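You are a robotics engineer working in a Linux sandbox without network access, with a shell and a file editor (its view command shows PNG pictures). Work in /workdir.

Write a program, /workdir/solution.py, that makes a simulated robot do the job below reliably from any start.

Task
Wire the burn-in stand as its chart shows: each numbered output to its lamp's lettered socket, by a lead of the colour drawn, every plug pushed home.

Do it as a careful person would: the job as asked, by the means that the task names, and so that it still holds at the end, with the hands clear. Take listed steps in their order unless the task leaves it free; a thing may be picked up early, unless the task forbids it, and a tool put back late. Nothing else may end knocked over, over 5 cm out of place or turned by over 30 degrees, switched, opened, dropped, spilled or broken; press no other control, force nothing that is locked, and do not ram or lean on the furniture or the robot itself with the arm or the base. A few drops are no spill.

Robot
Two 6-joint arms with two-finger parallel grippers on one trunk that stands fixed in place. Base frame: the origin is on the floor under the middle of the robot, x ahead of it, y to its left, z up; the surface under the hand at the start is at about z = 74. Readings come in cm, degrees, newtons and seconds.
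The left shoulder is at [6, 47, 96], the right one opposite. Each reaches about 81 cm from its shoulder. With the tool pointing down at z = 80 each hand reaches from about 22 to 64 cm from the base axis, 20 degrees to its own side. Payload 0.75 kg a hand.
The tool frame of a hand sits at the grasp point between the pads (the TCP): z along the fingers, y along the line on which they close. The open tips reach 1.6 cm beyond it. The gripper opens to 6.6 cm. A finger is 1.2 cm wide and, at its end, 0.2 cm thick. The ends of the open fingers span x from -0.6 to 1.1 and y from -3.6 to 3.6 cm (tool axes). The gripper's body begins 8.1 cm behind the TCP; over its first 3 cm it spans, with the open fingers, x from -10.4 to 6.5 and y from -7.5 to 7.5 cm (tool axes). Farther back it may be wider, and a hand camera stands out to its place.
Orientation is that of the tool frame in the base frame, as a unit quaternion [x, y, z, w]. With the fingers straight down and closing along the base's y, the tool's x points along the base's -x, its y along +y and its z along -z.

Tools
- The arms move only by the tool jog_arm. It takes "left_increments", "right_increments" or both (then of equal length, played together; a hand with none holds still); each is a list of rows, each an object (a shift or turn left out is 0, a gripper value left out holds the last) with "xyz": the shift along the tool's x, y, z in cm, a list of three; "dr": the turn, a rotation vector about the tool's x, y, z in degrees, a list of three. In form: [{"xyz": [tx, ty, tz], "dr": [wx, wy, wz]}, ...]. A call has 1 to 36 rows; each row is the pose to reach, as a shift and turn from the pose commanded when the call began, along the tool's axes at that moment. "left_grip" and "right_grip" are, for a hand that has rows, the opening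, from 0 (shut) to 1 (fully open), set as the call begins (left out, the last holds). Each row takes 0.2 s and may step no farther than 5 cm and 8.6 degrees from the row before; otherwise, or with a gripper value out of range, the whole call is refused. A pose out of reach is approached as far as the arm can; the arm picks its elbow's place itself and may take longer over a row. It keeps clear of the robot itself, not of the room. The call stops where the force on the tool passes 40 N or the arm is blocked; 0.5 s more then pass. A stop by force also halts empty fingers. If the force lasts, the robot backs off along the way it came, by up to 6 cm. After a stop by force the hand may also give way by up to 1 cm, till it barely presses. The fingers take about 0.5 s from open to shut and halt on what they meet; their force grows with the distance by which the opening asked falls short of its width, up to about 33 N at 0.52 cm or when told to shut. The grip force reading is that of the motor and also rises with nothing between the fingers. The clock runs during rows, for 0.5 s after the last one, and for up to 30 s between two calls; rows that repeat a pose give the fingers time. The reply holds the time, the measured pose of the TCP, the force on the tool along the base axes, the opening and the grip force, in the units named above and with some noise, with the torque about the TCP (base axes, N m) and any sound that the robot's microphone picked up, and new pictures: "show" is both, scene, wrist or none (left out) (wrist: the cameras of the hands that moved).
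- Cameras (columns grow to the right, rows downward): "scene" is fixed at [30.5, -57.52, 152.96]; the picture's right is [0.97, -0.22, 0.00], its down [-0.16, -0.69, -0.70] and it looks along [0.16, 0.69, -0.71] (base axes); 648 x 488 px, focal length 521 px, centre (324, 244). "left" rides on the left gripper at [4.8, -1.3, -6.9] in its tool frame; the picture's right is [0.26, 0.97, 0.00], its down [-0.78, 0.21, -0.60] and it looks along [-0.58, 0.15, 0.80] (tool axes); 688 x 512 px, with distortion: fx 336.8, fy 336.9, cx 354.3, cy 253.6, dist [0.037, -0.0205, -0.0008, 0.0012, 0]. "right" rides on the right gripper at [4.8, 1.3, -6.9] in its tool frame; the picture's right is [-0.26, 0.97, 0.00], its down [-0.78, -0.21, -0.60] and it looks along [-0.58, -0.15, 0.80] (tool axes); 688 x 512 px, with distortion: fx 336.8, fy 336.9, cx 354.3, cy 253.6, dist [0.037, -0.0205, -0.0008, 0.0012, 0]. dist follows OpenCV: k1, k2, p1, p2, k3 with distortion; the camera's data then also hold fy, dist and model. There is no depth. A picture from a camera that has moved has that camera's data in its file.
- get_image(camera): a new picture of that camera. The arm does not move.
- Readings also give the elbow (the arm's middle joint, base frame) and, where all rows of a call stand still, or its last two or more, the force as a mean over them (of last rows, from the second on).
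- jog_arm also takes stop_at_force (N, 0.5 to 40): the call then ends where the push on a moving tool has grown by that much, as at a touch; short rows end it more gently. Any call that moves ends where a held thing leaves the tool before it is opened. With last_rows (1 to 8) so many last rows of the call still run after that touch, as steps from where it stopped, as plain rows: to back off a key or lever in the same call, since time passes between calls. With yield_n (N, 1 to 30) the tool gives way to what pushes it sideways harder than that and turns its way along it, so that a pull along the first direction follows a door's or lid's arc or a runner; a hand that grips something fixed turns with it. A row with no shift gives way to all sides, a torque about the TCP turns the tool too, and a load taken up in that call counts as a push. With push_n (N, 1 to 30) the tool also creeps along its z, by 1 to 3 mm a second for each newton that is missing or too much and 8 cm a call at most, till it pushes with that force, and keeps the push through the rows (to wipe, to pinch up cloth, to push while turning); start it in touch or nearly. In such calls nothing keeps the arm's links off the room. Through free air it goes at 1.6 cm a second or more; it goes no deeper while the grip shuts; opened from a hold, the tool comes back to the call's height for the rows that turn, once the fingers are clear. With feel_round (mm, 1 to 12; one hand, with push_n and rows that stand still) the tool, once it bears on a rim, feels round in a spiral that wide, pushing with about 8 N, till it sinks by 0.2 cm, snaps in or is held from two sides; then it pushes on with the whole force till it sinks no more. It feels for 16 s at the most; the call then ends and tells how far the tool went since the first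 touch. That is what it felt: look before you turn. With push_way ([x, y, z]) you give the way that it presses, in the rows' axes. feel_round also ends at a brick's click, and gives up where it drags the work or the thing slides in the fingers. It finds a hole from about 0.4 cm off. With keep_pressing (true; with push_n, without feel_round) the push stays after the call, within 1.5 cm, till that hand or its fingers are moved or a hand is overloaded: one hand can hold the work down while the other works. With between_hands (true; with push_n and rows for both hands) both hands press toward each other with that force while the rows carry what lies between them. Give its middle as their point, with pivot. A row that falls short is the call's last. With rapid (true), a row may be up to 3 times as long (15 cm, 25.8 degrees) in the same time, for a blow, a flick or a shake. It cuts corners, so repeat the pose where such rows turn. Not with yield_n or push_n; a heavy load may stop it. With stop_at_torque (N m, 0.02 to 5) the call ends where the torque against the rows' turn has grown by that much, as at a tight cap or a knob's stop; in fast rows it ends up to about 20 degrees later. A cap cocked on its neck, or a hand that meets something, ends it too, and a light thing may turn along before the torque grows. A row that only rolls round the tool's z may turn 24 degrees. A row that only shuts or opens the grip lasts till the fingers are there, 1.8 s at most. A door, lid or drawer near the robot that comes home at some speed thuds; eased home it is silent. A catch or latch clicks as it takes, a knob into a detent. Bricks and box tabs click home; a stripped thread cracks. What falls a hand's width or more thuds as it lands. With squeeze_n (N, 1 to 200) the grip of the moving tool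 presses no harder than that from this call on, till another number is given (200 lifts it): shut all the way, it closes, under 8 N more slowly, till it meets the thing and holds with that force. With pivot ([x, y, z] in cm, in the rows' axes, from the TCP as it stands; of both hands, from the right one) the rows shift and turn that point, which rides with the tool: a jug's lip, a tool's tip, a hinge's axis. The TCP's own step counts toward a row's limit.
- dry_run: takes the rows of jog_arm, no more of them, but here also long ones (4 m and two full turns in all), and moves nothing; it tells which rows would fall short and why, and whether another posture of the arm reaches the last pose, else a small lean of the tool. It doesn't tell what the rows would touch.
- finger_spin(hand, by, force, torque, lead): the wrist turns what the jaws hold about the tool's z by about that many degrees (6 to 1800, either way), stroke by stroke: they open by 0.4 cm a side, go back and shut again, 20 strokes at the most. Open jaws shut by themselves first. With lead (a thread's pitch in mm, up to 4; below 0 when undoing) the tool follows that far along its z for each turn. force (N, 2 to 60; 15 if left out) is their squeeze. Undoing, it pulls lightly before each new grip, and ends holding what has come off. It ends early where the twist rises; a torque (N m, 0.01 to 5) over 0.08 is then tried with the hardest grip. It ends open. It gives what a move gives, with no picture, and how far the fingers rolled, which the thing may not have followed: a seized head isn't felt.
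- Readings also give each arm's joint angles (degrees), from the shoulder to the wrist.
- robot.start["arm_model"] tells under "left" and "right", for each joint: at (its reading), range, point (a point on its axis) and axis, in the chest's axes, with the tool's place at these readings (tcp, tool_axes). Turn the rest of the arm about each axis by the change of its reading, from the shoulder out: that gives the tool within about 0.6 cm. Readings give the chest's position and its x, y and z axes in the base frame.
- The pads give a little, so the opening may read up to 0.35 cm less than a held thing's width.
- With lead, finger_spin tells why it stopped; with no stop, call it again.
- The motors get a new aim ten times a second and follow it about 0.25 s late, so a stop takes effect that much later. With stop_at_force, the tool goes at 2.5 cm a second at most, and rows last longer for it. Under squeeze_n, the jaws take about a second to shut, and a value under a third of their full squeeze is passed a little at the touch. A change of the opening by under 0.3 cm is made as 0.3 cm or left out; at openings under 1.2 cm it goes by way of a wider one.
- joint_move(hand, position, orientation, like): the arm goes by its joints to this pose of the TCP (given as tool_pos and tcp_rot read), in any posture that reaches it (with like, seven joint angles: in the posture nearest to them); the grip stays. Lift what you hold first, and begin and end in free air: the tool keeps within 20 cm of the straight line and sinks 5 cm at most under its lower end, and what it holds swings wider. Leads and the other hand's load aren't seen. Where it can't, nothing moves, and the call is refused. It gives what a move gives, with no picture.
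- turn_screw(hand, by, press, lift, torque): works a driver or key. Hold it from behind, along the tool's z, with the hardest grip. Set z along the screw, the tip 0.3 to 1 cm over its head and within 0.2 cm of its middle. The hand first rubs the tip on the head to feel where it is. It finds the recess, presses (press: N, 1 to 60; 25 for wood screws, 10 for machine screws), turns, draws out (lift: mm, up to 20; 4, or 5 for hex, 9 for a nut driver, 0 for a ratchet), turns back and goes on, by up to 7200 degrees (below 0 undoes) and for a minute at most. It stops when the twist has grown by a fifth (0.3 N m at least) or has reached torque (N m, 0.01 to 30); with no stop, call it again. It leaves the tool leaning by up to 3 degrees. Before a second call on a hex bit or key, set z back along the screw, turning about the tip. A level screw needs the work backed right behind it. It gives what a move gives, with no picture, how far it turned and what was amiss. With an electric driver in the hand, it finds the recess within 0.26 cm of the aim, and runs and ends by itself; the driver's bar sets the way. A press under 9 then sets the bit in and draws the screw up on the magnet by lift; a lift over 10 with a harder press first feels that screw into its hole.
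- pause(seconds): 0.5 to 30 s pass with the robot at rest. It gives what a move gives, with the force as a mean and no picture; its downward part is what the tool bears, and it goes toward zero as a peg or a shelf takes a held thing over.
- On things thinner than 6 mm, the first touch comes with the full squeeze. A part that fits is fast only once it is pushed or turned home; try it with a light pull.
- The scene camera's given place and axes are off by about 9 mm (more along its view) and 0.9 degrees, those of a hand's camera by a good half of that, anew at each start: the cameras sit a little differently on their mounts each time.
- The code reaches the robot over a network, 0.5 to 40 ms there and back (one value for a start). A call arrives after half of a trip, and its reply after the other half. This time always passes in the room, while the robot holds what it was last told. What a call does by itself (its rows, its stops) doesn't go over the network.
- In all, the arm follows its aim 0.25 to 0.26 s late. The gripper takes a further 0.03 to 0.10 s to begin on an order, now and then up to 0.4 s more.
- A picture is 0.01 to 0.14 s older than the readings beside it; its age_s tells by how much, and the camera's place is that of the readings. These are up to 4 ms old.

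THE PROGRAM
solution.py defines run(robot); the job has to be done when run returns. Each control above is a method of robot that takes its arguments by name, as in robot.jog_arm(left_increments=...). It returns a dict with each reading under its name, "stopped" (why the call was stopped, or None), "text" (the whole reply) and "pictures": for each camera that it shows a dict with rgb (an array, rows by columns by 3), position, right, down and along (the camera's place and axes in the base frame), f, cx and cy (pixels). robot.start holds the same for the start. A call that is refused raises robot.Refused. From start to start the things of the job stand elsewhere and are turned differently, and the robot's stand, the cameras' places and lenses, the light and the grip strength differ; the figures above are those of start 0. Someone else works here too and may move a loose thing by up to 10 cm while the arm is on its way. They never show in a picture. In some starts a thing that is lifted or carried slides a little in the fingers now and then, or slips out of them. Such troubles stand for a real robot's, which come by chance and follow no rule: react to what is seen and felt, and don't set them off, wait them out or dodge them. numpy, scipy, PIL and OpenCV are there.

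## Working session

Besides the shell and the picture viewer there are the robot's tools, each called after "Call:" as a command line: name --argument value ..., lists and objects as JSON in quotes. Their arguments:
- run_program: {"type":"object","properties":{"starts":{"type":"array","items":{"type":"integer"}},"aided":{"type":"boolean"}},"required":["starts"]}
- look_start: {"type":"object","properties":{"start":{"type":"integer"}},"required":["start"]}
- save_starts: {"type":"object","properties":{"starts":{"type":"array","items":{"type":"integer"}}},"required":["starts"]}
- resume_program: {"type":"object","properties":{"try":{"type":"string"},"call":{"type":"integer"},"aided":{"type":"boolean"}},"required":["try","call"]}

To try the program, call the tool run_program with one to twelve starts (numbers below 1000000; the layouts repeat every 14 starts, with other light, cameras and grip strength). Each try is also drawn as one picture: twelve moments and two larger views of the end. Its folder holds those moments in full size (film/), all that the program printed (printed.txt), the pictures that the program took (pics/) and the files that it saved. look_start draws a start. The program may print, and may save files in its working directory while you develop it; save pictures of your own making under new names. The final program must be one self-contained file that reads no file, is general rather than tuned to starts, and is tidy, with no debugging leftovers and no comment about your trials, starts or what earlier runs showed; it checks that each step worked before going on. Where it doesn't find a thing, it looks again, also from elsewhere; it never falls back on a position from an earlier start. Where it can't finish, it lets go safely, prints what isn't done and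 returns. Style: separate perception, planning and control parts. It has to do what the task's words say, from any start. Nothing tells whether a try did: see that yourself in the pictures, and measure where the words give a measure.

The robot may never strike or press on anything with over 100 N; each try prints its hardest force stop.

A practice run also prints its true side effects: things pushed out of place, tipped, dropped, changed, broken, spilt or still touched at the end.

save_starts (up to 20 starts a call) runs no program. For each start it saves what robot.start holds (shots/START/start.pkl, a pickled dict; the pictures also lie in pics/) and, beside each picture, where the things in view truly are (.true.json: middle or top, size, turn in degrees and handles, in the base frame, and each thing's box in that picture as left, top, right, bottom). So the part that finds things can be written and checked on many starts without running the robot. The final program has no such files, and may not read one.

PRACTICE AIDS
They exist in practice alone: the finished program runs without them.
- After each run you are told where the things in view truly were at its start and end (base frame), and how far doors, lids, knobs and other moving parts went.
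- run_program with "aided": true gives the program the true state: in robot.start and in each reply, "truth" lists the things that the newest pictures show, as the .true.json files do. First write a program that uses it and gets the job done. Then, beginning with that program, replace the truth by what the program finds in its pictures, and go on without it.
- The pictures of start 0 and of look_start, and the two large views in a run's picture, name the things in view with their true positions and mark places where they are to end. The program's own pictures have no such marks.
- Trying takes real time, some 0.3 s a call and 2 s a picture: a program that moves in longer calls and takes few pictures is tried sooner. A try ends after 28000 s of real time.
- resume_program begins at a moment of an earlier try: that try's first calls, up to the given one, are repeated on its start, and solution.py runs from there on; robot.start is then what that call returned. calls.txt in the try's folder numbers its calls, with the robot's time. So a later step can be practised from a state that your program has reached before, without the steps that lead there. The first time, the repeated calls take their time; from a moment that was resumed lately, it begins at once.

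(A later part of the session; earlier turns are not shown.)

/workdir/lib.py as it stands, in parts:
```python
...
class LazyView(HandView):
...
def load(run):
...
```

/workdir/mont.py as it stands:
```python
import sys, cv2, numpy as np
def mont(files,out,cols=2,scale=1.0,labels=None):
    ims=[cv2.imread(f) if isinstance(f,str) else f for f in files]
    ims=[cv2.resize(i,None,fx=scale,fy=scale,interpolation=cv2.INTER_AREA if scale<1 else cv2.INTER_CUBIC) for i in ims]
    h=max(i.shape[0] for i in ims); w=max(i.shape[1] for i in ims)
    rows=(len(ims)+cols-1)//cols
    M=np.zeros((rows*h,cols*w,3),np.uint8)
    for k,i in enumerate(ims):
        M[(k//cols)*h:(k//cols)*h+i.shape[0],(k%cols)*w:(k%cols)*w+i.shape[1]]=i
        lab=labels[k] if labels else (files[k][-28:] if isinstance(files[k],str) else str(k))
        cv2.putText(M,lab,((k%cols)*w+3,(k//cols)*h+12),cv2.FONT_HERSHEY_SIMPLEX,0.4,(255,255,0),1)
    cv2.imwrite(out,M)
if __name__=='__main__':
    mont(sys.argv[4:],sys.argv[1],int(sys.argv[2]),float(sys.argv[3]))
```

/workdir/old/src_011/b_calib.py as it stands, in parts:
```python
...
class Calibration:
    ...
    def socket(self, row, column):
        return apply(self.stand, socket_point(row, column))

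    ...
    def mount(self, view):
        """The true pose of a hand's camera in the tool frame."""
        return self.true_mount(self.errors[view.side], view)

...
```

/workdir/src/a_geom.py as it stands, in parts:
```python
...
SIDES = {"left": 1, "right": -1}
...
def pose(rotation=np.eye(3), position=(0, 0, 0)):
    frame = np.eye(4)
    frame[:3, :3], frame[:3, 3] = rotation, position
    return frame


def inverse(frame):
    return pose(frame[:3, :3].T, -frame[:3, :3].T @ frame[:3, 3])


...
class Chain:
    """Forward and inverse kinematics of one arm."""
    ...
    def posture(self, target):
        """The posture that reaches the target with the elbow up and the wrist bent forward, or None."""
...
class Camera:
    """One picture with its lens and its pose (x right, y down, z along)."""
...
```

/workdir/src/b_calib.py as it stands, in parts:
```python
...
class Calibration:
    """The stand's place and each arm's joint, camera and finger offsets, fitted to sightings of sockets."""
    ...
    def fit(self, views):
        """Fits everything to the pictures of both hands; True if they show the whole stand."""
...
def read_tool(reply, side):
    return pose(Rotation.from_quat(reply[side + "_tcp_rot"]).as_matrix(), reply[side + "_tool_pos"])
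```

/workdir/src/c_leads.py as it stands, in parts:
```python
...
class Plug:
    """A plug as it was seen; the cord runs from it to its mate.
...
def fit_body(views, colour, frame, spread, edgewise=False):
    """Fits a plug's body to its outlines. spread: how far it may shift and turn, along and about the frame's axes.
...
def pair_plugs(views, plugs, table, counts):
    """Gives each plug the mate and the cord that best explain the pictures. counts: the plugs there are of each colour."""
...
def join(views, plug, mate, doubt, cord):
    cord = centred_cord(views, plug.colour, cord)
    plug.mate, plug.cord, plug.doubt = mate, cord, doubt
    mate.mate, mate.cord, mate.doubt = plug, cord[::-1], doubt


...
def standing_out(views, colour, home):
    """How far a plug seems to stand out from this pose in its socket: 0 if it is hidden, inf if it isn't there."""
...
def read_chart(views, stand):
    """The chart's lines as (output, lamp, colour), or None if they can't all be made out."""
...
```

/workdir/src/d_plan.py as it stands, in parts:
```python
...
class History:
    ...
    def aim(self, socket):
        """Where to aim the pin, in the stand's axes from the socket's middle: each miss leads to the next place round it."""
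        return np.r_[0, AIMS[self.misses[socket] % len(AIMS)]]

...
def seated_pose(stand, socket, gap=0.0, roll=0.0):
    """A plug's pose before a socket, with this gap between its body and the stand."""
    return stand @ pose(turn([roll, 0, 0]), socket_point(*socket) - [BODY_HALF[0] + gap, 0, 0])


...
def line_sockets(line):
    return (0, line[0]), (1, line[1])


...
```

View /workdir/runs/020_start73/film.png

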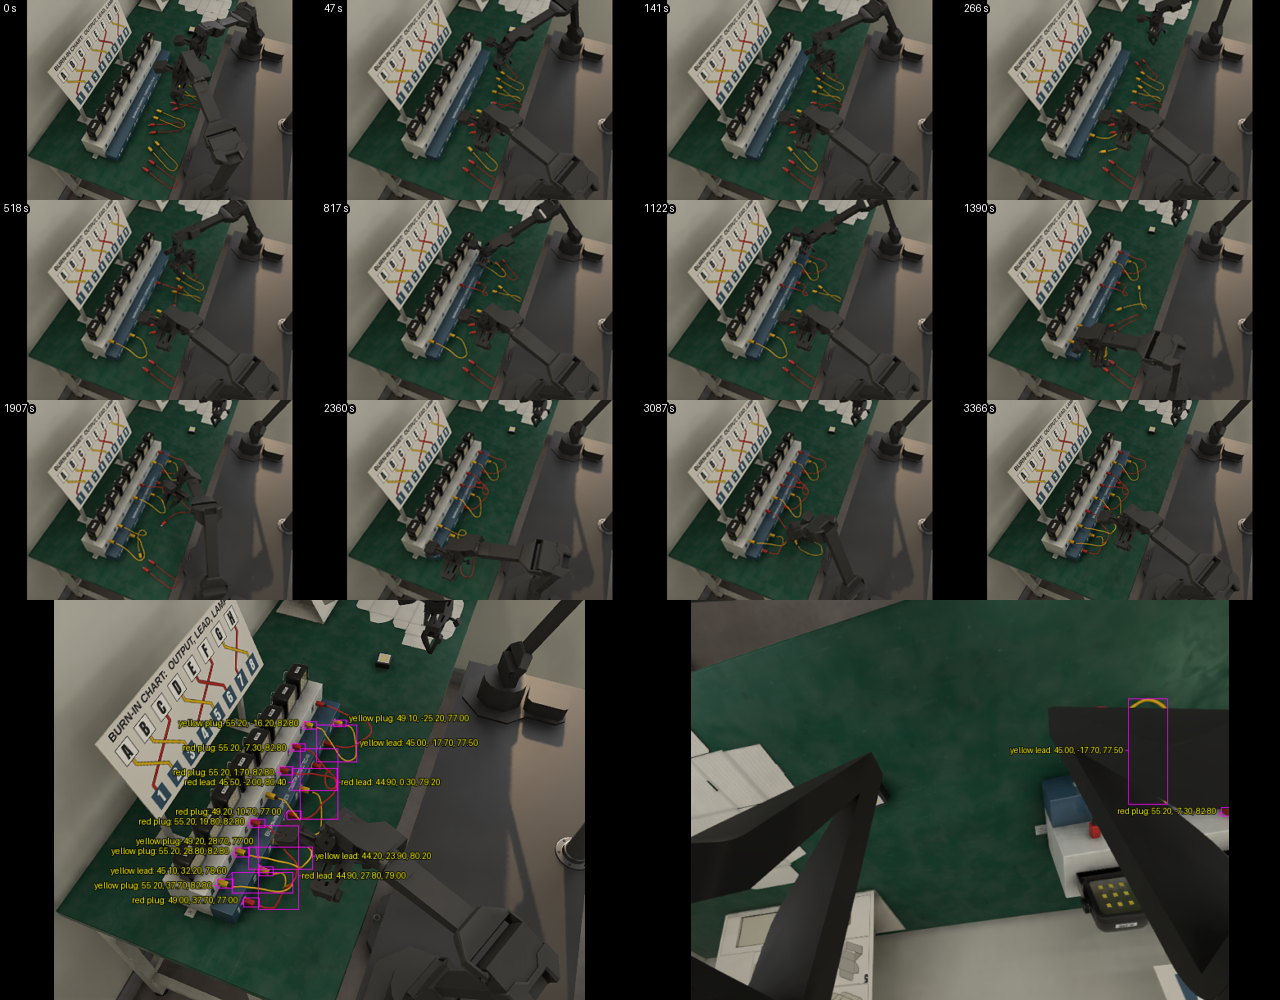

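```bash
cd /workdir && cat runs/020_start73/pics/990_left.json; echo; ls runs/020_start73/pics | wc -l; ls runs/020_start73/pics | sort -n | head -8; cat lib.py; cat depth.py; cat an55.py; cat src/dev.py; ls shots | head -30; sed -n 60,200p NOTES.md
```

```text
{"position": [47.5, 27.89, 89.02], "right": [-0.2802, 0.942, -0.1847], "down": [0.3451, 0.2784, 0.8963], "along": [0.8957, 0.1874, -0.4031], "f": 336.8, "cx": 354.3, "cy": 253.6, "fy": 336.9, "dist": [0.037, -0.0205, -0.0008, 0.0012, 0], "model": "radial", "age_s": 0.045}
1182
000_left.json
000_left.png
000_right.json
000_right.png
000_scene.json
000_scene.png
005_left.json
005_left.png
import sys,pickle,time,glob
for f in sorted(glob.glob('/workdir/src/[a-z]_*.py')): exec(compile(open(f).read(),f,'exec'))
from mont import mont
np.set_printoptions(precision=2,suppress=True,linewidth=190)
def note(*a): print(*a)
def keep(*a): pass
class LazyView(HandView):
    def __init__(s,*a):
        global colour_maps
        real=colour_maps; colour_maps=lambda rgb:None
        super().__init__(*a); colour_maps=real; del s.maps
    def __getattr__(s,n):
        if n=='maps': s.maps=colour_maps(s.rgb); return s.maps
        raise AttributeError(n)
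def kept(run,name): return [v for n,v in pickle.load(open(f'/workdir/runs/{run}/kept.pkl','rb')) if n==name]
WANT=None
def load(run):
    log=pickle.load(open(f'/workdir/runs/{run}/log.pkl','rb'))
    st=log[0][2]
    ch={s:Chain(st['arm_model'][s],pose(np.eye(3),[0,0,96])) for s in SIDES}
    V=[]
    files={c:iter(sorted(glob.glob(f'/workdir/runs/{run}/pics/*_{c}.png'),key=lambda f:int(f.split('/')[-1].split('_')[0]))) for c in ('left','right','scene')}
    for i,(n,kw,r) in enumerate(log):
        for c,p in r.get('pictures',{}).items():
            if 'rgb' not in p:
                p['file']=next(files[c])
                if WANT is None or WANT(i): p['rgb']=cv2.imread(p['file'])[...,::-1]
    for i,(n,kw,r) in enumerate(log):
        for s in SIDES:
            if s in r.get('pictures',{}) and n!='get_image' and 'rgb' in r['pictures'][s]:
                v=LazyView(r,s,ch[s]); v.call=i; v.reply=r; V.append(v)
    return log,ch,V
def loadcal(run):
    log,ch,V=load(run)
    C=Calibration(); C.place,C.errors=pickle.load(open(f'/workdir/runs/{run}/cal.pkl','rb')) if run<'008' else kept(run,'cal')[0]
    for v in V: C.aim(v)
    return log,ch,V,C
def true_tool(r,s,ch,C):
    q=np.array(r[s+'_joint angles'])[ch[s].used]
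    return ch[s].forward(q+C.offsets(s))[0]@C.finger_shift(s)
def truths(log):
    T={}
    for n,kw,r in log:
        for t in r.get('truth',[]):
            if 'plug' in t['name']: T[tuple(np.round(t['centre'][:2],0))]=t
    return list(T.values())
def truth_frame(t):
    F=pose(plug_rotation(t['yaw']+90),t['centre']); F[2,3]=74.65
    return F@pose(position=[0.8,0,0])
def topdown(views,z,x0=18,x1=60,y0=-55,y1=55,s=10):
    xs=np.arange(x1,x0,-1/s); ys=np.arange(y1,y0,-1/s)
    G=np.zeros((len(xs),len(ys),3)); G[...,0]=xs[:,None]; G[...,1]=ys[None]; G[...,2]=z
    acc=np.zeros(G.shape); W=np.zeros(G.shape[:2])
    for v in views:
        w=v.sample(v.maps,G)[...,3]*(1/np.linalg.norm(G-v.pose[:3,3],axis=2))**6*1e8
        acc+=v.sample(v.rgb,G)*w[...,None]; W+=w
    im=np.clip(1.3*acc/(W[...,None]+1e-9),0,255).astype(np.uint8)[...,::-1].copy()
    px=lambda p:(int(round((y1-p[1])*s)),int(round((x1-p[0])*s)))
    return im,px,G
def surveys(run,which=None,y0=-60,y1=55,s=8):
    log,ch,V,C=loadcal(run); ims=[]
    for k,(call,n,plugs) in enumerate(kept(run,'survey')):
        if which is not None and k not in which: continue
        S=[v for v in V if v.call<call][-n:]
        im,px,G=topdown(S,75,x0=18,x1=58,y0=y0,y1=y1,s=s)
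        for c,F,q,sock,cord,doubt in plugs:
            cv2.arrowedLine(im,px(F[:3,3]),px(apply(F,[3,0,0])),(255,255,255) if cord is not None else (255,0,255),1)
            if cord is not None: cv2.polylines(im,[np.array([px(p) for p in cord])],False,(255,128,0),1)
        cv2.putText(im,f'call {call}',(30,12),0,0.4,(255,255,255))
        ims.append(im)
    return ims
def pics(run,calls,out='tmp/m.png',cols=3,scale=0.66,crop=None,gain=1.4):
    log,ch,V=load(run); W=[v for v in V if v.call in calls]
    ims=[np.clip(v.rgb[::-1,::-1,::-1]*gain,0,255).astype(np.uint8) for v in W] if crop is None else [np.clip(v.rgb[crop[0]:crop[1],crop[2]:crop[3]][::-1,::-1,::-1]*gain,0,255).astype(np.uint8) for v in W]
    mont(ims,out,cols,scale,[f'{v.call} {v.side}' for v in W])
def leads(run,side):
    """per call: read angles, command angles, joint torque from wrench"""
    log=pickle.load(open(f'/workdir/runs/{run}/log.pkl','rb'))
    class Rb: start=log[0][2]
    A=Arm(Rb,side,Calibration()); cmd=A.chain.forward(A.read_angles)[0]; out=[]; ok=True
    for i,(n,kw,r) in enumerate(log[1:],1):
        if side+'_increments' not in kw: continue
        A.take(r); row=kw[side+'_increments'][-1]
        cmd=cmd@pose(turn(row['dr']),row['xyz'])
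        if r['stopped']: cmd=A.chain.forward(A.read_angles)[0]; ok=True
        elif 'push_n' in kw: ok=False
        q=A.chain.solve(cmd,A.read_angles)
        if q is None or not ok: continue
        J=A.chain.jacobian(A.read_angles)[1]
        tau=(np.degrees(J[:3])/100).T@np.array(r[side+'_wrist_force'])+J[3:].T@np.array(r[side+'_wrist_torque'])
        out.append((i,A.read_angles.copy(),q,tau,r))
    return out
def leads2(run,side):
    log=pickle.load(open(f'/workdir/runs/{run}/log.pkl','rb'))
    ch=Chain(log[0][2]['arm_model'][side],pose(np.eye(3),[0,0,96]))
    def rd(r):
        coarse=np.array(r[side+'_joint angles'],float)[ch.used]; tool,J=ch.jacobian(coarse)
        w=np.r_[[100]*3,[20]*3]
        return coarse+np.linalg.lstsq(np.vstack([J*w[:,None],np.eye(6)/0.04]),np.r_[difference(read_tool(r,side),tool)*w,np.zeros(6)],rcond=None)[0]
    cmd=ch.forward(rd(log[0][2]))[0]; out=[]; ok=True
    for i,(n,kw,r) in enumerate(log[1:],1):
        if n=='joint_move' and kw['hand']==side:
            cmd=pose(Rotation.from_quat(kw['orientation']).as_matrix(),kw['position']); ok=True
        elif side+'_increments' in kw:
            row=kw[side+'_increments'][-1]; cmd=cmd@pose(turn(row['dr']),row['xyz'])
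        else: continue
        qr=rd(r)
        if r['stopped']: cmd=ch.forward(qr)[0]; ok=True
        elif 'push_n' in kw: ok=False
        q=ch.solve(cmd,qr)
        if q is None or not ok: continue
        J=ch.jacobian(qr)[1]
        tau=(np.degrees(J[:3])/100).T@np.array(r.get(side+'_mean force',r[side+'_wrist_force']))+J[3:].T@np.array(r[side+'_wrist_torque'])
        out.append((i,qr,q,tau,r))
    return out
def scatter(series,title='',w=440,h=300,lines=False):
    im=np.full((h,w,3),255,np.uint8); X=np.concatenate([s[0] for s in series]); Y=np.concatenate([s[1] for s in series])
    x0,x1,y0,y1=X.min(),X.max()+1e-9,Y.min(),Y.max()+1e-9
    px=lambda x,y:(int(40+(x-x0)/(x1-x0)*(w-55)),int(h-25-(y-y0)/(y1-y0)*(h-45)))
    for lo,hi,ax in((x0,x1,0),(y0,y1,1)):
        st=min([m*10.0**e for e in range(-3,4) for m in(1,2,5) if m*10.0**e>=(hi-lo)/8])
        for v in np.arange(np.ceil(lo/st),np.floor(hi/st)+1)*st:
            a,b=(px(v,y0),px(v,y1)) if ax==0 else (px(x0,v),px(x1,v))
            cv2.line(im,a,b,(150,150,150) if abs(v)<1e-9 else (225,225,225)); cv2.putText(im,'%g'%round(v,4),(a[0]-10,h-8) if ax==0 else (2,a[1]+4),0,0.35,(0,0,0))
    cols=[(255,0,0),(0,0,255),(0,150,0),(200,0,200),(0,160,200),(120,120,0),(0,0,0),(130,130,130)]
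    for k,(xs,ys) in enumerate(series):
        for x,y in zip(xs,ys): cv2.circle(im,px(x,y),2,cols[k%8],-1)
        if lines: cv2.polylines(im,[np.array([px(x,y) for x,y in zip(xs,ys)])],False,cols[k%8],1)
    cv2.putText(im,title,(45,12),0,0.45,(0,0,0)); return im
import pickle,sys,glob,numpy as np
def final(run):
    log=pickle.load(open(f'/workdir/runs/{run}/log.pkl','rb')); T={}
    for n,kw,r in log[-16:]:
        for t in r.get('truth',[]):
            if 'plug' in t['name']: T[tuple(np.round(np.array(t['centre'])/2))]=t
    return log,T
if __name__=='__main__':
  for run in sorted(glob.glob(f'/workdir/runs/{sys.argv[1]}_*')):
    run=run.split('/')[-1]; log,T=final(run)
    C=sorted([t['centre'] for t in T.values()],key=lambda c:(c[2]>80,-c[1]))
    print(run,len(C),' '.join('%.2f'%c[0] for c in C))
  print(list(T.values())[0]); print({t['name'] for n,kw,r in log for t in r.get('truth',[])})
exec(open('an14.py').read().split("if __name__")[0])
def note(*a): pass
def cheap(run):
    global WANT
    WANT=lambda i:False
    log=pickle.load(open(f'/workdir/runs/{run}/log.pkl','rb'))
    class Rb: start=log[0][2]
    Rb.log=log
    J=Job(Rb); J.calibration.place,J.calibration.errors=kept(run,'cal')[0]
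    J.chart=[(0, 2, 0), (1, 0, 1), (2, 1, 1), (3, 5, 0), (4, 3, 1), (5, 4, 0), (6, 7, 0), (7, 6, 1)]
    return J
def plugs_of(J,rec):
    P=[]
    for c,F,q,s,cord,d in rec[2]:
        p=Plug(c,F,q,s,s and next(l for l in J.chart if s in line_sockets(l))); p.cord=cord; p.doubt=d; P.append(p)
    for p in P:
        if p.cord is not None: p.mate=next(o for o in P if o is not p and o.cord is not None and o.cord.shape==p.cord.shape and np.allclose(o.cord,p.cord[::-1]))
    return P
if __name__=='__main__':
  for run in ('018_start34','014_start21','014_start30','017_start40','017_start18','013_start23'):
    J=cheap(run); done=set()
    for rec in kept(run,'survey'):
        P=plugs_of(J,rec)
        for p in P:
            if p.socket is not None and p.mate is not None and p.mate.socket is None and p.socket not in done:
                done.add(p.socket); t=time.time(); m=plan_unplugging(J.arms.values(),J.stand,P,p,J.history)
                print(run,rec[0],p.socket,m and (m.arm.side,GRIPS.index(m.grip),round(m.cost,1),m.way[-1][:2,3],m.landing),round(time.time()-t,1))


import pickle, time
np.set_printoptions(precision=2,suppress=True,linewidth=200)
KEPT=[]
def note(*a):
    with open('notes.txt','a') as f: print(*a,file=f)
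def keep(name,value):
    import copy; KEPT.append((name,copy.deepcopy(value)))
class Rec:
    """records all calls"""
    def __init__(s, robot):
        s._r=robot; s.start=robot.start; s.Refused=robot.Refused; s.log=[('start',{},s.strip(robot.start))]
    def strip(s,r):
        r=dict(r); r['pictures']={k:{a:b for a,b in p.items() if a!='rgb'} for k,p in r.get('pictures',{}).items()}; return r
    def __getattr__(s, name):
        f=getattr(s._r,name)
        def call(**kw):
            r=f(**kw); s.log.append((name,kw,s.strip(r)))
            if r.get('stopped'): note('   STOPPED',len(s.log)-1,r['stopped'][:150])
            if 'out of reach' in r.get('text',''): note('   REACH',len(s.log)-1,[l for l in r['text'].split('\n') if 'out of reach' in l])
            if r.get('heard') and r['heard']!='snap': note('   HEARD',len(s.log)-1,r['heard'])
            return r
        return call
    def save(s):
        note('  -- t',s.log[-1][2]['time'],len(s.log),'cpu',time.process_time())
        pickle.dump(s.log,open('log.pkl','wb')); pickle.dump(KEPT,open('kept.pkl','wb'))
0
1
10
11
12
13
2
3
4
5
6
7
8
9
```

Call:
save_starts --starts '[70,71,72,73,74,75,76,77,78,79,80,81]'

```text
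shots/70: start.pkl, pics/000_scene.true.json, pics/000_right.true.json, pics/000_left.true.json
shots/71: start.pkl, pics/000_scene.true.json, pics/000_right.true.json, pics/000_left.true.json
shots/72: start.pkl, pics/000_scene.true.json, pics/000_right.true.json, pics/000_left.true.json
shots/73: start.pkl, pics/000_scene.true.json, pics/000_right.true.json, pics/000_left.true.json
shots/74: start.pkl, pics/000_scene.true.json, pics/000_right.true.json, pics/000_left.true.json
shots/75: start.pkl, pics/000_scene.true.json, pics/000_right.true.json, pics/000_left.true.json
shots/76: start.pkl, pics/000_scene.true.json, pics/000_right.true.json, pics/000_left.true.json
shots/77: start.pkl, pics/000_scene.true.json, pics/000_right.true.json, pics/000_left.true.json
shots/78: start.pkl, pics/000_scene.true.json, pics/000_right.true.json, pics/000_left.true.json
shots/79: start.pkl, pics/000_scene.true.json, pics/000_right.true.json, pics/000_left.true.json
shots/80: start.pkl, pics/000_scene.true.json, pics/000_right.true.json, pics/000_left.true.json
shots/81: start.pkl, pics/000_scene.true.json, pics/000_right.true.json, pics/000_left.true.json
```

```bash
cd /workdir && ls runs/020_start73/pics/*.png | xargs -n1 basename | sort -n | tr '\n' ' ' | sed 's/_left.png/L/g; s/_right.png/R/g' | cut -c1-1500; echo; head -30 runs/020_start73/calls.txt; for r in 019_start44 019_start45; do grep -h "proud" runs/$r/notes.txt | grep -v "\[\] t" | head -3; done; grep -l "'proud'" runs/01[6-9]*/notes.txt; python3 depth.py 011; python3 depth.py 012
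```

```text
000L 000R 000_scene.png 005L 006L 007L 009L 010L 012L 013L 014L 016L 019R 020R 021R 023R 024R 026R 027R 028R 030R 031R 033R 034R 036R 037R 038R 041L 043L 044L 046L 047L 048L 050L 051L 053L 055L 056L 058L 059L 061L 062L 064L 066R 068R 069R 070R 072R 073R 078L 079L 086L 088L 100L 101L 102L 104L 105L 106L 107L 108L 111R 112R 113R 114R 115R 117R 122L 123L 130L 131L 146L 147L 148L 149L 150L 151L 152L 154L 156R 157R 158R 159R 160R 161R 165R 167R 173R 175R 186R 187R 189R 190R 191R 192R 194L 195L 196L 197L 198L 200L 201L 202L 203L 204L 206L 207L 208L 209L 210L 211L 213R 215R 216R 217R 218R 219R 223R 224R 232R 233R 244R 245R 246R 247R 248R 250R 252L 253L 254L 255L 256L 257L 258L 259L 264R 265R 271R 272R 284R 285R 286R 287R 288R 289R 291L 292L 293L 295L 296L 297L 298L 299L 303R 304R 311R 312R 316R 320R 327R 329R 336R 337R 348R 349R 350R 351R 352R 354R 356L 357L 358L 359L 360L 361L 362L 363L 378R 379R 380R 381R 382R 383R 385L 386L 387L 388L 390L 391L 392L 393L 397R 398R 404R 406R 417R 418R 419R 420R 421R 422R 424L 425L 426L 427L 428L 429L 430L 432L 436R 437R 443R 444R 457R 458R 459R 460R 461R 462R 464L 465L 466L 467L 468L 469L 470L 471L 475L 476L 484L 485L 498L 499L 500L 501L 502L 503L 504L 505L 507R 508R 509R 510R 511R 512R 516R 517R 526R 527R 528R 529R 530R 531R 533L 534L 535L 536L 537L 538L 539L 541L 544L 545L 551L 552L 563L 564L 566L 567L 568L 569L 570L 571L 573R 574R 575R 576R 577R 578R 582L 583L 589L 591L 603L 604L 605L 606L 607L 608L 609L 610L 612R 613R 614R 615R 616R 617R 622L 6

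1 0.9 s joint_move
2 4.2 s jog_arm
3 5.0 s joint_move
4 7.4 s jog_arm
5 9.3 s jog_arm
6 11.3 s jog_arm
7 13.2 s jog_arm
8 16.4 s jog_arm
9 18.8 s jog_arm
10 20.7 s jog_arm
11 22.8 s jog_arm
12 25.6 s jog_arm
13 28.9 s jog_arm
14 31.7 s jog_arm
15 33.6 s jog_arm
16 35.6 s jog_arm
17 37.5 s jog_arm
18 40.7 s jog_arm
19 43.1 s jog_arm
20 45.0 s jog_arm
21 47.2 s jog_arm
22 49.8 s jog_arm
23 58.2 s jog_arm
24 60.7 s jog_arm
25 63.3 s jog_arm
26 65.6 s jog_arm
27 68.2 s jog_arm
28 70.7 s jog_arm
29 73.3 s jog_arm
30 76.6 s jog_arm
survey 540 14 seated 9 of 9 loose  r41 r37 y29c r21 y17 r16 y-3T [] [('proud', (1, 3), np.float64(0.37))] t 1469.4
survey 567 14 seated 9 of 9 loose  r41 r37 y29c r21 y17c r16 y7 [] [('proud', (1, 3), np.float64(0.2))] t 1549.6
survey 605 14 seated 10 of 10 loose  r41 r37 y29c r21 y17 r16 [] [('proud', (1, 3), np.float64(0.31))] t 1653.6
survey 315 14 seated 5 of 5 loose  r42 y39 r38 r23 r19 y8 y-9 y-17 r-27c r-31c y-35 [((0, 5), 35, ''), ((1, 4), 35, '')] [('proud', (1, 4), np.float64(0.16))] t 973.3
survey 423 14 seated 7 of 7 loose  r42 r38 y27T r23c r19c y-17 r-27c r-30c y-35 [((0, 5), 38, ''), ((1, 4), 38, '')] [('proud', (0, 1), np.float64(0.17)), ('proud', (1, 0), np.float64(0.16))] t 1302.8
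survey 459 14 seated 8 of 8 loose  r42 r38 y27T r23c r19c y-17 r-27c r-31c [((0, 5), 38, ''), ((1, 4), 38, '')] [('proud', (0, 1), np.float64(0.15)), ('proud', (1, 0), np.float64(0.19))] t 1410.6
runs/017_start16/notes.txt
runs/017_start18/notes.txt
runs/017_start22/notes.txt
runs/017_start31/notes.txt
runs/017_start34/notes.txt
runs/017_start35/notes.txt
runs/017_start40/notes.txt
runs/018_start34/notes.txt
runs/019_start42/notes.txt
runs/019_start44/notes.txt
runs/019_start45/notes.txt
runs/019_start48/notes.txt
runs/019_start50/notes.txt
runs/019_start51/notes.txt
runs/019_start58/notes.txt
runs/019_start59/notes.txt
runs/019_start62/notes.txt
runs/019_start64/notes.txt
011_start0 10 49.20 49.20 49.20 49.20 49.20 55.20 55.20 55.20 55.20 55.20
011_start1 11 49.10 49.10 49.10 49.20 49.10 55.10 55.10 55.10 55.10 55.10 55.10
011_start2 12 35.00 35.00 49.20 49.20 49.20 49.20 49.20 55.10 55.20 55.20 55.20 55.20
011_start3 10 49.20 49.20 49.20 49.20 49.20 55.20 55.20 55.20 55.20 55.20
011_start4 10 42.30 44.00 41.90 42.80 37.60 36.20 44.20 45.60 41.10 41.30
011_start5 13 49.20 49.20 49.20 49.20 49.20 49.20 49.20 55.10 55.20 55.20 55.20 55.20 55.20
011_start6 10 49.20 49.10 49.20 49.20 49.10 55.00 55.10 55.20 55.20 55.10
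011_start7 11 49.20 49.20 49.10 49.20 36.20 49.20 55.10 55.20 55.20 55.10 55.20
{'name': 'red plug', 'centre': [36.2, 0.3, 74.6], 'size': [1.3, 1.3, 4.6], 'yaw': 11.0, 'tilt': 90, 'foot_top_z': [74.0, 75.3]}
{'red plug', 'yellow plug', 'red lead', 'yellow lead'}
012_start10 12 49.10 49.20 49.20 49.20 49.20 49.20 55.20 55.20 55.20 55.20 55.20 55.20
012_start11 12 49.20 49.20 49.20 49.20 49.10 49.20 55.20 55.20 55.20 55.20 55.20 55.10
012_start12 14 44.20 44.20 30.70 32.30 44.20 44.20 44.20 44.20 50.10 50.10 50.20 50.20 50.10 50.20
012_start13 12 49.20 48.90 49.20 49.20 49.20 49.10 55.10 55.10 55.20 55.20 55.10 55.10
012_start2 11 49.20 49.20 49.10 49.20 49.20 55.20 55.20 55.20 55.20 55.20 55.20
012_start3 10 49.10 49.20 49.10 49.20 49.20 55.10 55.20 55.20 55.20 55.20
012_start4 10 49.20 49.20 49.20 49.20 49.20 55.10 55.10 55.20 55.20 55.10
012_start7 12 49.20 49.10 49.10 49.20 49.20 49.20 55.10 55.20 55.20 55.10 55.20 55.10
012_start8 12 49.10 49.10 49.10 49.20 49.20 49.10 55.10 55.10 55.10 55.10 55.10 55.10
012_start9 13 44.10 44.10 44.20 44.20 34.20 34.00 44.20 44.20 50.10 50.20 50.20 50.20 50.20
{'name': 'red plug', 'centre': [44.2, 5.8, 77.0], 'size': [1.3, 1.3, 4.6], 'yaw': -90.0, 'tilt': 90, 'foot_top_z': [76.3, 77.7]}
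{'yellow plug', 'red plug', 'yellow lead', 'red lead'}
```

```bash
cd /workdir && cat > an70.py <<'EOF'
import json,os
exec(open('lib.py').read())
def note(*a): pass
CH=[(0, 2, 0), (1, 0, 1), (2, 1, 1), (3, 5, 0), (4, 3, 1), (5, 4, 0), (6, 7, 0), (7, 6, 1)]
class Replay:
    def __init__(s,start,run='020'):
        s.dir=f'runs/{run}_start{start}'; st=s.st=pickle.load(open(f'shots/{start}/start.pkl','rb'))
        s.ch={k:Chain(st['arm_model'][k],pose(position=np.round(st['chest position'],1))) for k in SIDES}
        s.mount={k:inverse(read_tool(st,k))@Camera(st['pictures'][k]).read_pose for k in SIDES}
        s.items=[]
        for f in glob.glob(s.dir+'/pics/*.json'):
            n,side=os.path.basename(f)[:-5].split('_')[:2]
            if side in SIDES and int(n)>0:
                p=json.load(open(f)); tool=Camera(dict(p,rgb=0)).read_pose@inverse(s.mount[side]); s.items.append((int(n),side,p,tool))
        s.items.sort(key=lambda i:i[0])
        cache=f'tmp/cal{run}_{start}.pkl'; s.C=Calibration()
        if os.path.exists(cache): s.C.place,s.C.errors,s.chart=pickle.load(open(cache,'rb'))
        else:
            V=[s.view(i) for i in s.items[:18]]; V=[v for v in V if v]
            ok=s.C.fit(V); s.chart=read_chart(V,s.C.stand); assert ok
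            pickle.dump((s.C.place,s.C.errors,s.chart),open(cache,'wb'))
    def view(s,item):
        n,side,p,tool=item; ch=s.ch[side]; q=ch.posture(tool)
        if q is None: return None
        a=np.zeros(7); a[ch.used]=q
        r={'pictures':{side:dict(p,rgb=cv2.imread(f'{s.dir}/pics/{n:03d}_{side}.png')[...,::-1])},side+'_width':6.59,side+'_joint angles':a,
           side+'_tcp_rot':Rotation.from_matrix(tool[:3,:3]).as_quat(),side+'_tool_pos':tool[:3,3]}
        v=LazyView(r,side,ch); v.call=n; s.C.aim(v); return v
    def surveys(s):
        out=[]; cur=[]
        for it in s.items[18:]:
            if abs(it[3][2,3]-95)<2.2: cur.append(it)
            else:
                if len(cur)>=10: out.append(cur)
                cur=[]
        if len(cur)>=10: out.append(cur)
        return out
if __name__=='__main__':
    for start in map(int,sys.argv[1:]):
        R=Replay(start); S=R.surveys()[-1]; V=[v for v in map(R.view,S[:14] if len(S)<=28 else S[-14:]) if v]; stand=R.C.stand
        gaps={sk:standing_out(V,l[2],seated_pose(stand,sk)) for l in CH for sk in line_sockets(l)}
        V=[v for v in map(R.view,S[-28:]) if v]
        P=[Plug(l[2],seated_pose(stand,sk),socket=sk,line=l) for l in CH for sk in line_sockets(l)]
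        pair_plugs(V,P,R.C.table,[8,8])
        print(start,'chart ok',R.chart==CH,'views',len(S),'place',R.C.place)
        for row in (0,1): print('   gaps',row,' '.join('%5.2f'%gaps[row,c] for c in range(8)))
        print('   cords',' '.join(f"{p.socket[1]+1}{'ABCDEFGH'[p.mate.socket[1]] if p.mate.socket[0] else '?'}{'' if p.mate.line==p.line else '!!'}({p.doubt:.0f})" for p in P if p.socket[0]==0),flush=True)
EOF
(OMP_NUM_THREADS=1 python3 an70.py 73 70 71 72 74 76 > tmp/a1.txt 2>&1 &  OMP_NUM_THREADS=1 python3 an70.py 75 77 78 79 80 81 > tmp/a2.txt 2>&1; wait); cat tmp/a1.txt tmp/a2.txt
```

```text
73 chart ok True views 28 place [50.4   6.57 76.85  0.25]
   gaps 0  0.08  0.00  0.04 -0.03  0.07  0.10  0.12  0.04
   gaps 1  0.28  0.02  0.03 -0.12  0.08  0.25  0.20  0.02
   cords 1C(6) 2A(11) 3B(7) 4F(5) 5D(5) 6E(36) 7H(4) 8G(5)
70 chart ok True views 42 place [51.29  6.08 76.94 -0.37]
   gaps 0  0.21  0.36  0.06 -0.00  0.15 -0.23 -0.12 -0.11
   gaps 1  0.23 -0.06  0.05 -0.25 -0.05 -0.03 -0.12 -0.11
   cords 1C(4) 2A(5) 3B(5) 4F(4) 5D(5) 6E(5) 7H(5) 8G(5)
71 chart ok True views 42 place [50.23  5.99 77.07 -0.36]
   gaps 0  0.04  0.06  0.11  0.01  0.08 -0.07  0.01 -0.05
   gaps 1  0.16  0.16  0.08 -0.56  0.09 -0.43  0.06  0.04
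   cords 1C(4) 2A(5) 3B(5) 4F(4) 5D(5) 6E(5) 7H(4) 8G(5)
72 chart ok True views 14 place [50.88  6.94 76.95  0.85]
   gaps 0  0.14  0.05  0.05  0.01  0.06  0.05  0.00  0.14
   gaps 1  0.02  0.08  0.09 -0.13  0.11 -0.06 -0.06  0.16
   cords 1C(4) 2A(4) 3B(4) 4F(5) 5D(5) 6E(5) 7H(5) 8G(5)
74 chart ok True views 14 place [49.75  6.35 76.8  -0.02]
   gaps 0  0.33  0.19  0.13  0.11  0.09 -0.09 -0.08 -0.03
   gaps 1  0.28  0.38  0.05 -0.43  0.19  0.00 -0.05 -0.02
   cords 1C(5) 2A(5) 3B(5) 4F(5) 5D(6) 6E(5) 7H(5) 8G(6)
76 chart ok False views 28 place [50.12 -8.8  76.96  0.1 ]
   gaps 0  0.21  0.19  0.14 -0.01  0.04 -0.13 -0.06 -0.20
   gaps 1  0.19  0.22  0.12 -0.45 -0.04  0.03 -0.07 -0.09
   cords 1C(4) 2A(5) 3B(5) 4F(4) 5D(10) 6E(5) 7H(6) 8G(29)
75 chart ok True views 14 place [50.57  6.18 76.68 -0.23]
   gaps 0  0.15  0.06  0.02 -0.01  0.06  0.04  0.04  0.08
   gaps 1  0.01  0.10  0.06 -0.40 -0.08 -0.15  0.08  0.12
   cords 1C(5) 2A(10) 3B(5) 4F(5) 5D(6) 6E(6) 7H(5) 8G(6)
77 chart ok True views 42 place [50.95  5.81 77.01 -0.4 ]
   gaps 0  0.22  0.14  0.08  0.02  0.02 -0.05 -0.09 -0.13
   gaps 1  0.14  0.29  0.07 -0.38  0.07 -0.12 -0.03 -0.04
   cords 1C(8) 2A(5) 3B(4) 4F(5) 5D(5) 6E(5) 7H(5) 8G(5)
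78 chart ok True views 28 place [ 50.31 -14.09  77.09  -0.59]
   gaps 0  0.21  0.16  0.03 -0.03  0.03 -0.04 -0.08 -0.05
   gaps 1  0.18  0.16  0.01 -0.40  0.07  0.03  0.01 -0.00
   cords 1C(6) 2A(5) 3B(6) 4F(4) 5D(5) 6E(4) 7H(6) 8G(5)
79 chart ok True views 14 place [45.29  1.09 77.07 -0.25]
   gaps 0 -0.02 -0.00 -0.04 -0.01  0.05  0.02  0.05  0.01
   gaps 1 -0.01  0.11  0.11 -0.23  0.09 -0.45  0.08  0.08
   cords 1C(5) 2A(5) 3B(6) 4F(5) 5D(5) 6E(5) 7H(5) 8G(5)
80 chart ok True views 42 place [50.28  5.82 76.98 -0.61]
   gaps 0  0.07  0.11  0.12  0.09  0.08  0.05 -0.02  0.03
   gaps 1 -0.09  0.10 -0.04 -0.14  0.31  0.01  0.04  0.15
   cords 1C(5) 2A(5) 3B(6) 4F(4) 5D(5) 6E(4) 7H(4) 8G(5)
81 chart ok True views 14 place [ 50.23 -13.71  76.9    0.18]
   gaps 0  0.12  0.21 -0.08 -0.04 -0.01  0.00 -0.01  0.06
   gaps 1  0.08 -0.19  0.14 -0.09 -0.11 -0.10  0.06  0.01
   cords 1C(5) 2A(5) 3B(5) 4F(5) 5D(6) 6E(5) 7H(6) 8G(5)
```

```bash
cd /workdir && cat > an71.py <<'EOF'
exec(open('an70.py').read().rsplit("if __name__",1)[0])
for start in map(int,sys.argv[1:]):
    R=Replay(start); stand=R.C.stand; print(start,R.chart)
    for S in R.surveys():
        V=[v for v in map(R.view,[i for i in S[:14] if i[3][1,3]>15]) if v]
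        out=[]
        for sk,c in (((0,0),0),((1,2),0),((0,1),1),((1,0),1),((0,2),1),((1,1),1)):
            home=seated_pose(stand,sk); f,m,a=fit_body(V,c,home,[0.5,0.15,0.15,20,3,3]); d=inverse(home)@f
            out.append('%5.2f'%-d[0,3] if m>0.5 and a>2 else '   - ')
        print('  ',S[0][0],len(S),*out,flush=True)
EOF
(OMP_NUM_THREADS=1 python3 an71.py 73 > tmp/a1.txt 2>&1 &  OMP_NUM_THREADS=1 python3 an71.py 75 > tmp/a2.txt 2>&1; wait); cat tmp/a1.txt tmp/a2.txt; python3 -c "
import pickle; print(pickle.load(open('tmp/cal020_76.pkl','rb'))[2])"; ls runs/020_start76/pics/*.png | xargs -n1 basename | sort -n | tr '\n' ' ' | sed 's/_left.png/L/g; s/_right.png/R/g' | cut -c1-500
```

```text
73 [(0, 2, 0), (1, 0, 1), (2, 1, 1), (3, 5, 0), (4, 3, 1), (5, 4, 0), (6, 7, 0), (7, 6, 1)]
   31 28    -     -     -     -     -     - 
   100 14    -     -  -0.02    -     -     - 
   146 14    -     -   0.03  0.03    -     - 
   186 28    -     -   0.02 -0.01    -     - 
   244 14    -     -   0.02  0.01    -     - 
   284 14    -     -   0.00  0.00    -     - 
   348 28    -     -  -0.00  0.02    -     - 
   417 14    -     -   0.02  0.01    -     - 
   457 14    -     -   0.02  0.00    -     - 
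   498 14    -     -   0.01 -0.07    -  -0.00
   526 14    -     -   0.02 -0.06    -  -0.04
   563 14    -     -   0.06 -0.03    -   0.04
   603 14    -     -   0.05 -0.01    -   0.01
   635 28    -     -   0.26  0.01    -   0.06
   692 14    -     -   0.24  0.04    -   0.06
   730 14    -     -   0.27 -0.03    -   0.02
   771 28    -     -   0.28  0.08    -   0.05
   821 14    -     -   0.25 -0.04    -  -0.03
   859 14 -0.01    -   0.27  0.05    -   0.08
   899 14 -0.03 -0.49  0.25 -0.03    -  -0.00
   925 14  0.09 -0.32  0.24 -0.00    -   0.01
   956 28  0.12 -0.33    -   0.19    -  -0.02
   1001 28  0.10 -0.20    -   0.23    -     - 
   1054 14  0.11 -0.35  0.00  0.18    -     - 
   1093 14  0.11 -0.32  0.02  0.17  0.09    - 
   1131 28  0.08 -0.08  0.01  0.25 -0.04  0.02
75 [(0, 2, 0), (1, 0, 1), (2, 1, 1), (3, 5, 0), (4, 3, 1), (5, 4, 0), (6, 7, 0), (7, 6, 1)]
   31 14    -     -     -     -     -     - 
   80 14    -     -   0.06    -     -     - 
   161 14    -     -   0.08  0.05    -     - 
   205 14    -     -   0.15  0.12    -   0.22
   245 14    -     -   0.08 -0.06  0.05  0.08
   284 14    -     -   0.02  0.16 -0.03 -0.02
   324 14    -     -   0.10  0.17  0.12 -0.04
   366 14  0.02    -   0.04 -0.03  0.22 -0.19
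   406 14  0.03    -   0.08  0.08  0.03  0.12
   446 28  0.04    -   0.10  0.02 -0.00  0.15
   513 28  0.06    -   0.08  0.10 -0.00  0.16
   585 14 -0.01    -   0.07  0.16 -0.15  0.21
   608 28  0.21    -   0.13  0.11  0.14  0.14
   675 28  0.19 -0.46  0.11  0.28 -0.08  0.19
   742 14  0.17 -0.07  0.11  0.15  0.03 -0.07
   781 14  0.16 -0.45  0.10  0.16 -0.01  0.16
   809 14  0.20 -0.55  0.11  0.15 -0.02  0.23
   849 14  0.18 -0.31  0.11  0.21  0.01  0.03
   887 14  0.14 -0.38  0.06  0.19 -0.04  0.10
None
000L 000R 000_scene.png 004L 006L 007L 008L 010L 011L 013L 014L 015L 018R 020R 021R 022R 024R 025R 027R 028R 029R 033L 034L 035L 037L 038L 040L 041L 042L 044L 047R 048R 049R 051R 052R 054R 055R 056R 058R 059R 061R 062R 063R 065R 066R 067R 069R 071L 073L 074L 075L 077L 078L 082L 083L 090L 092L 104L 106L 107L 108L 109L 110L 113R 114R 115R 116R 118R 119R 120R 121R 126L 127L 134L 136L 149L 150L 151L 152L 153L 155L 157R 158R 159R 160R 161R 163R 164R 165R 170L 171L 177L 179L 191L 193L 194L 195L 196L 1
```

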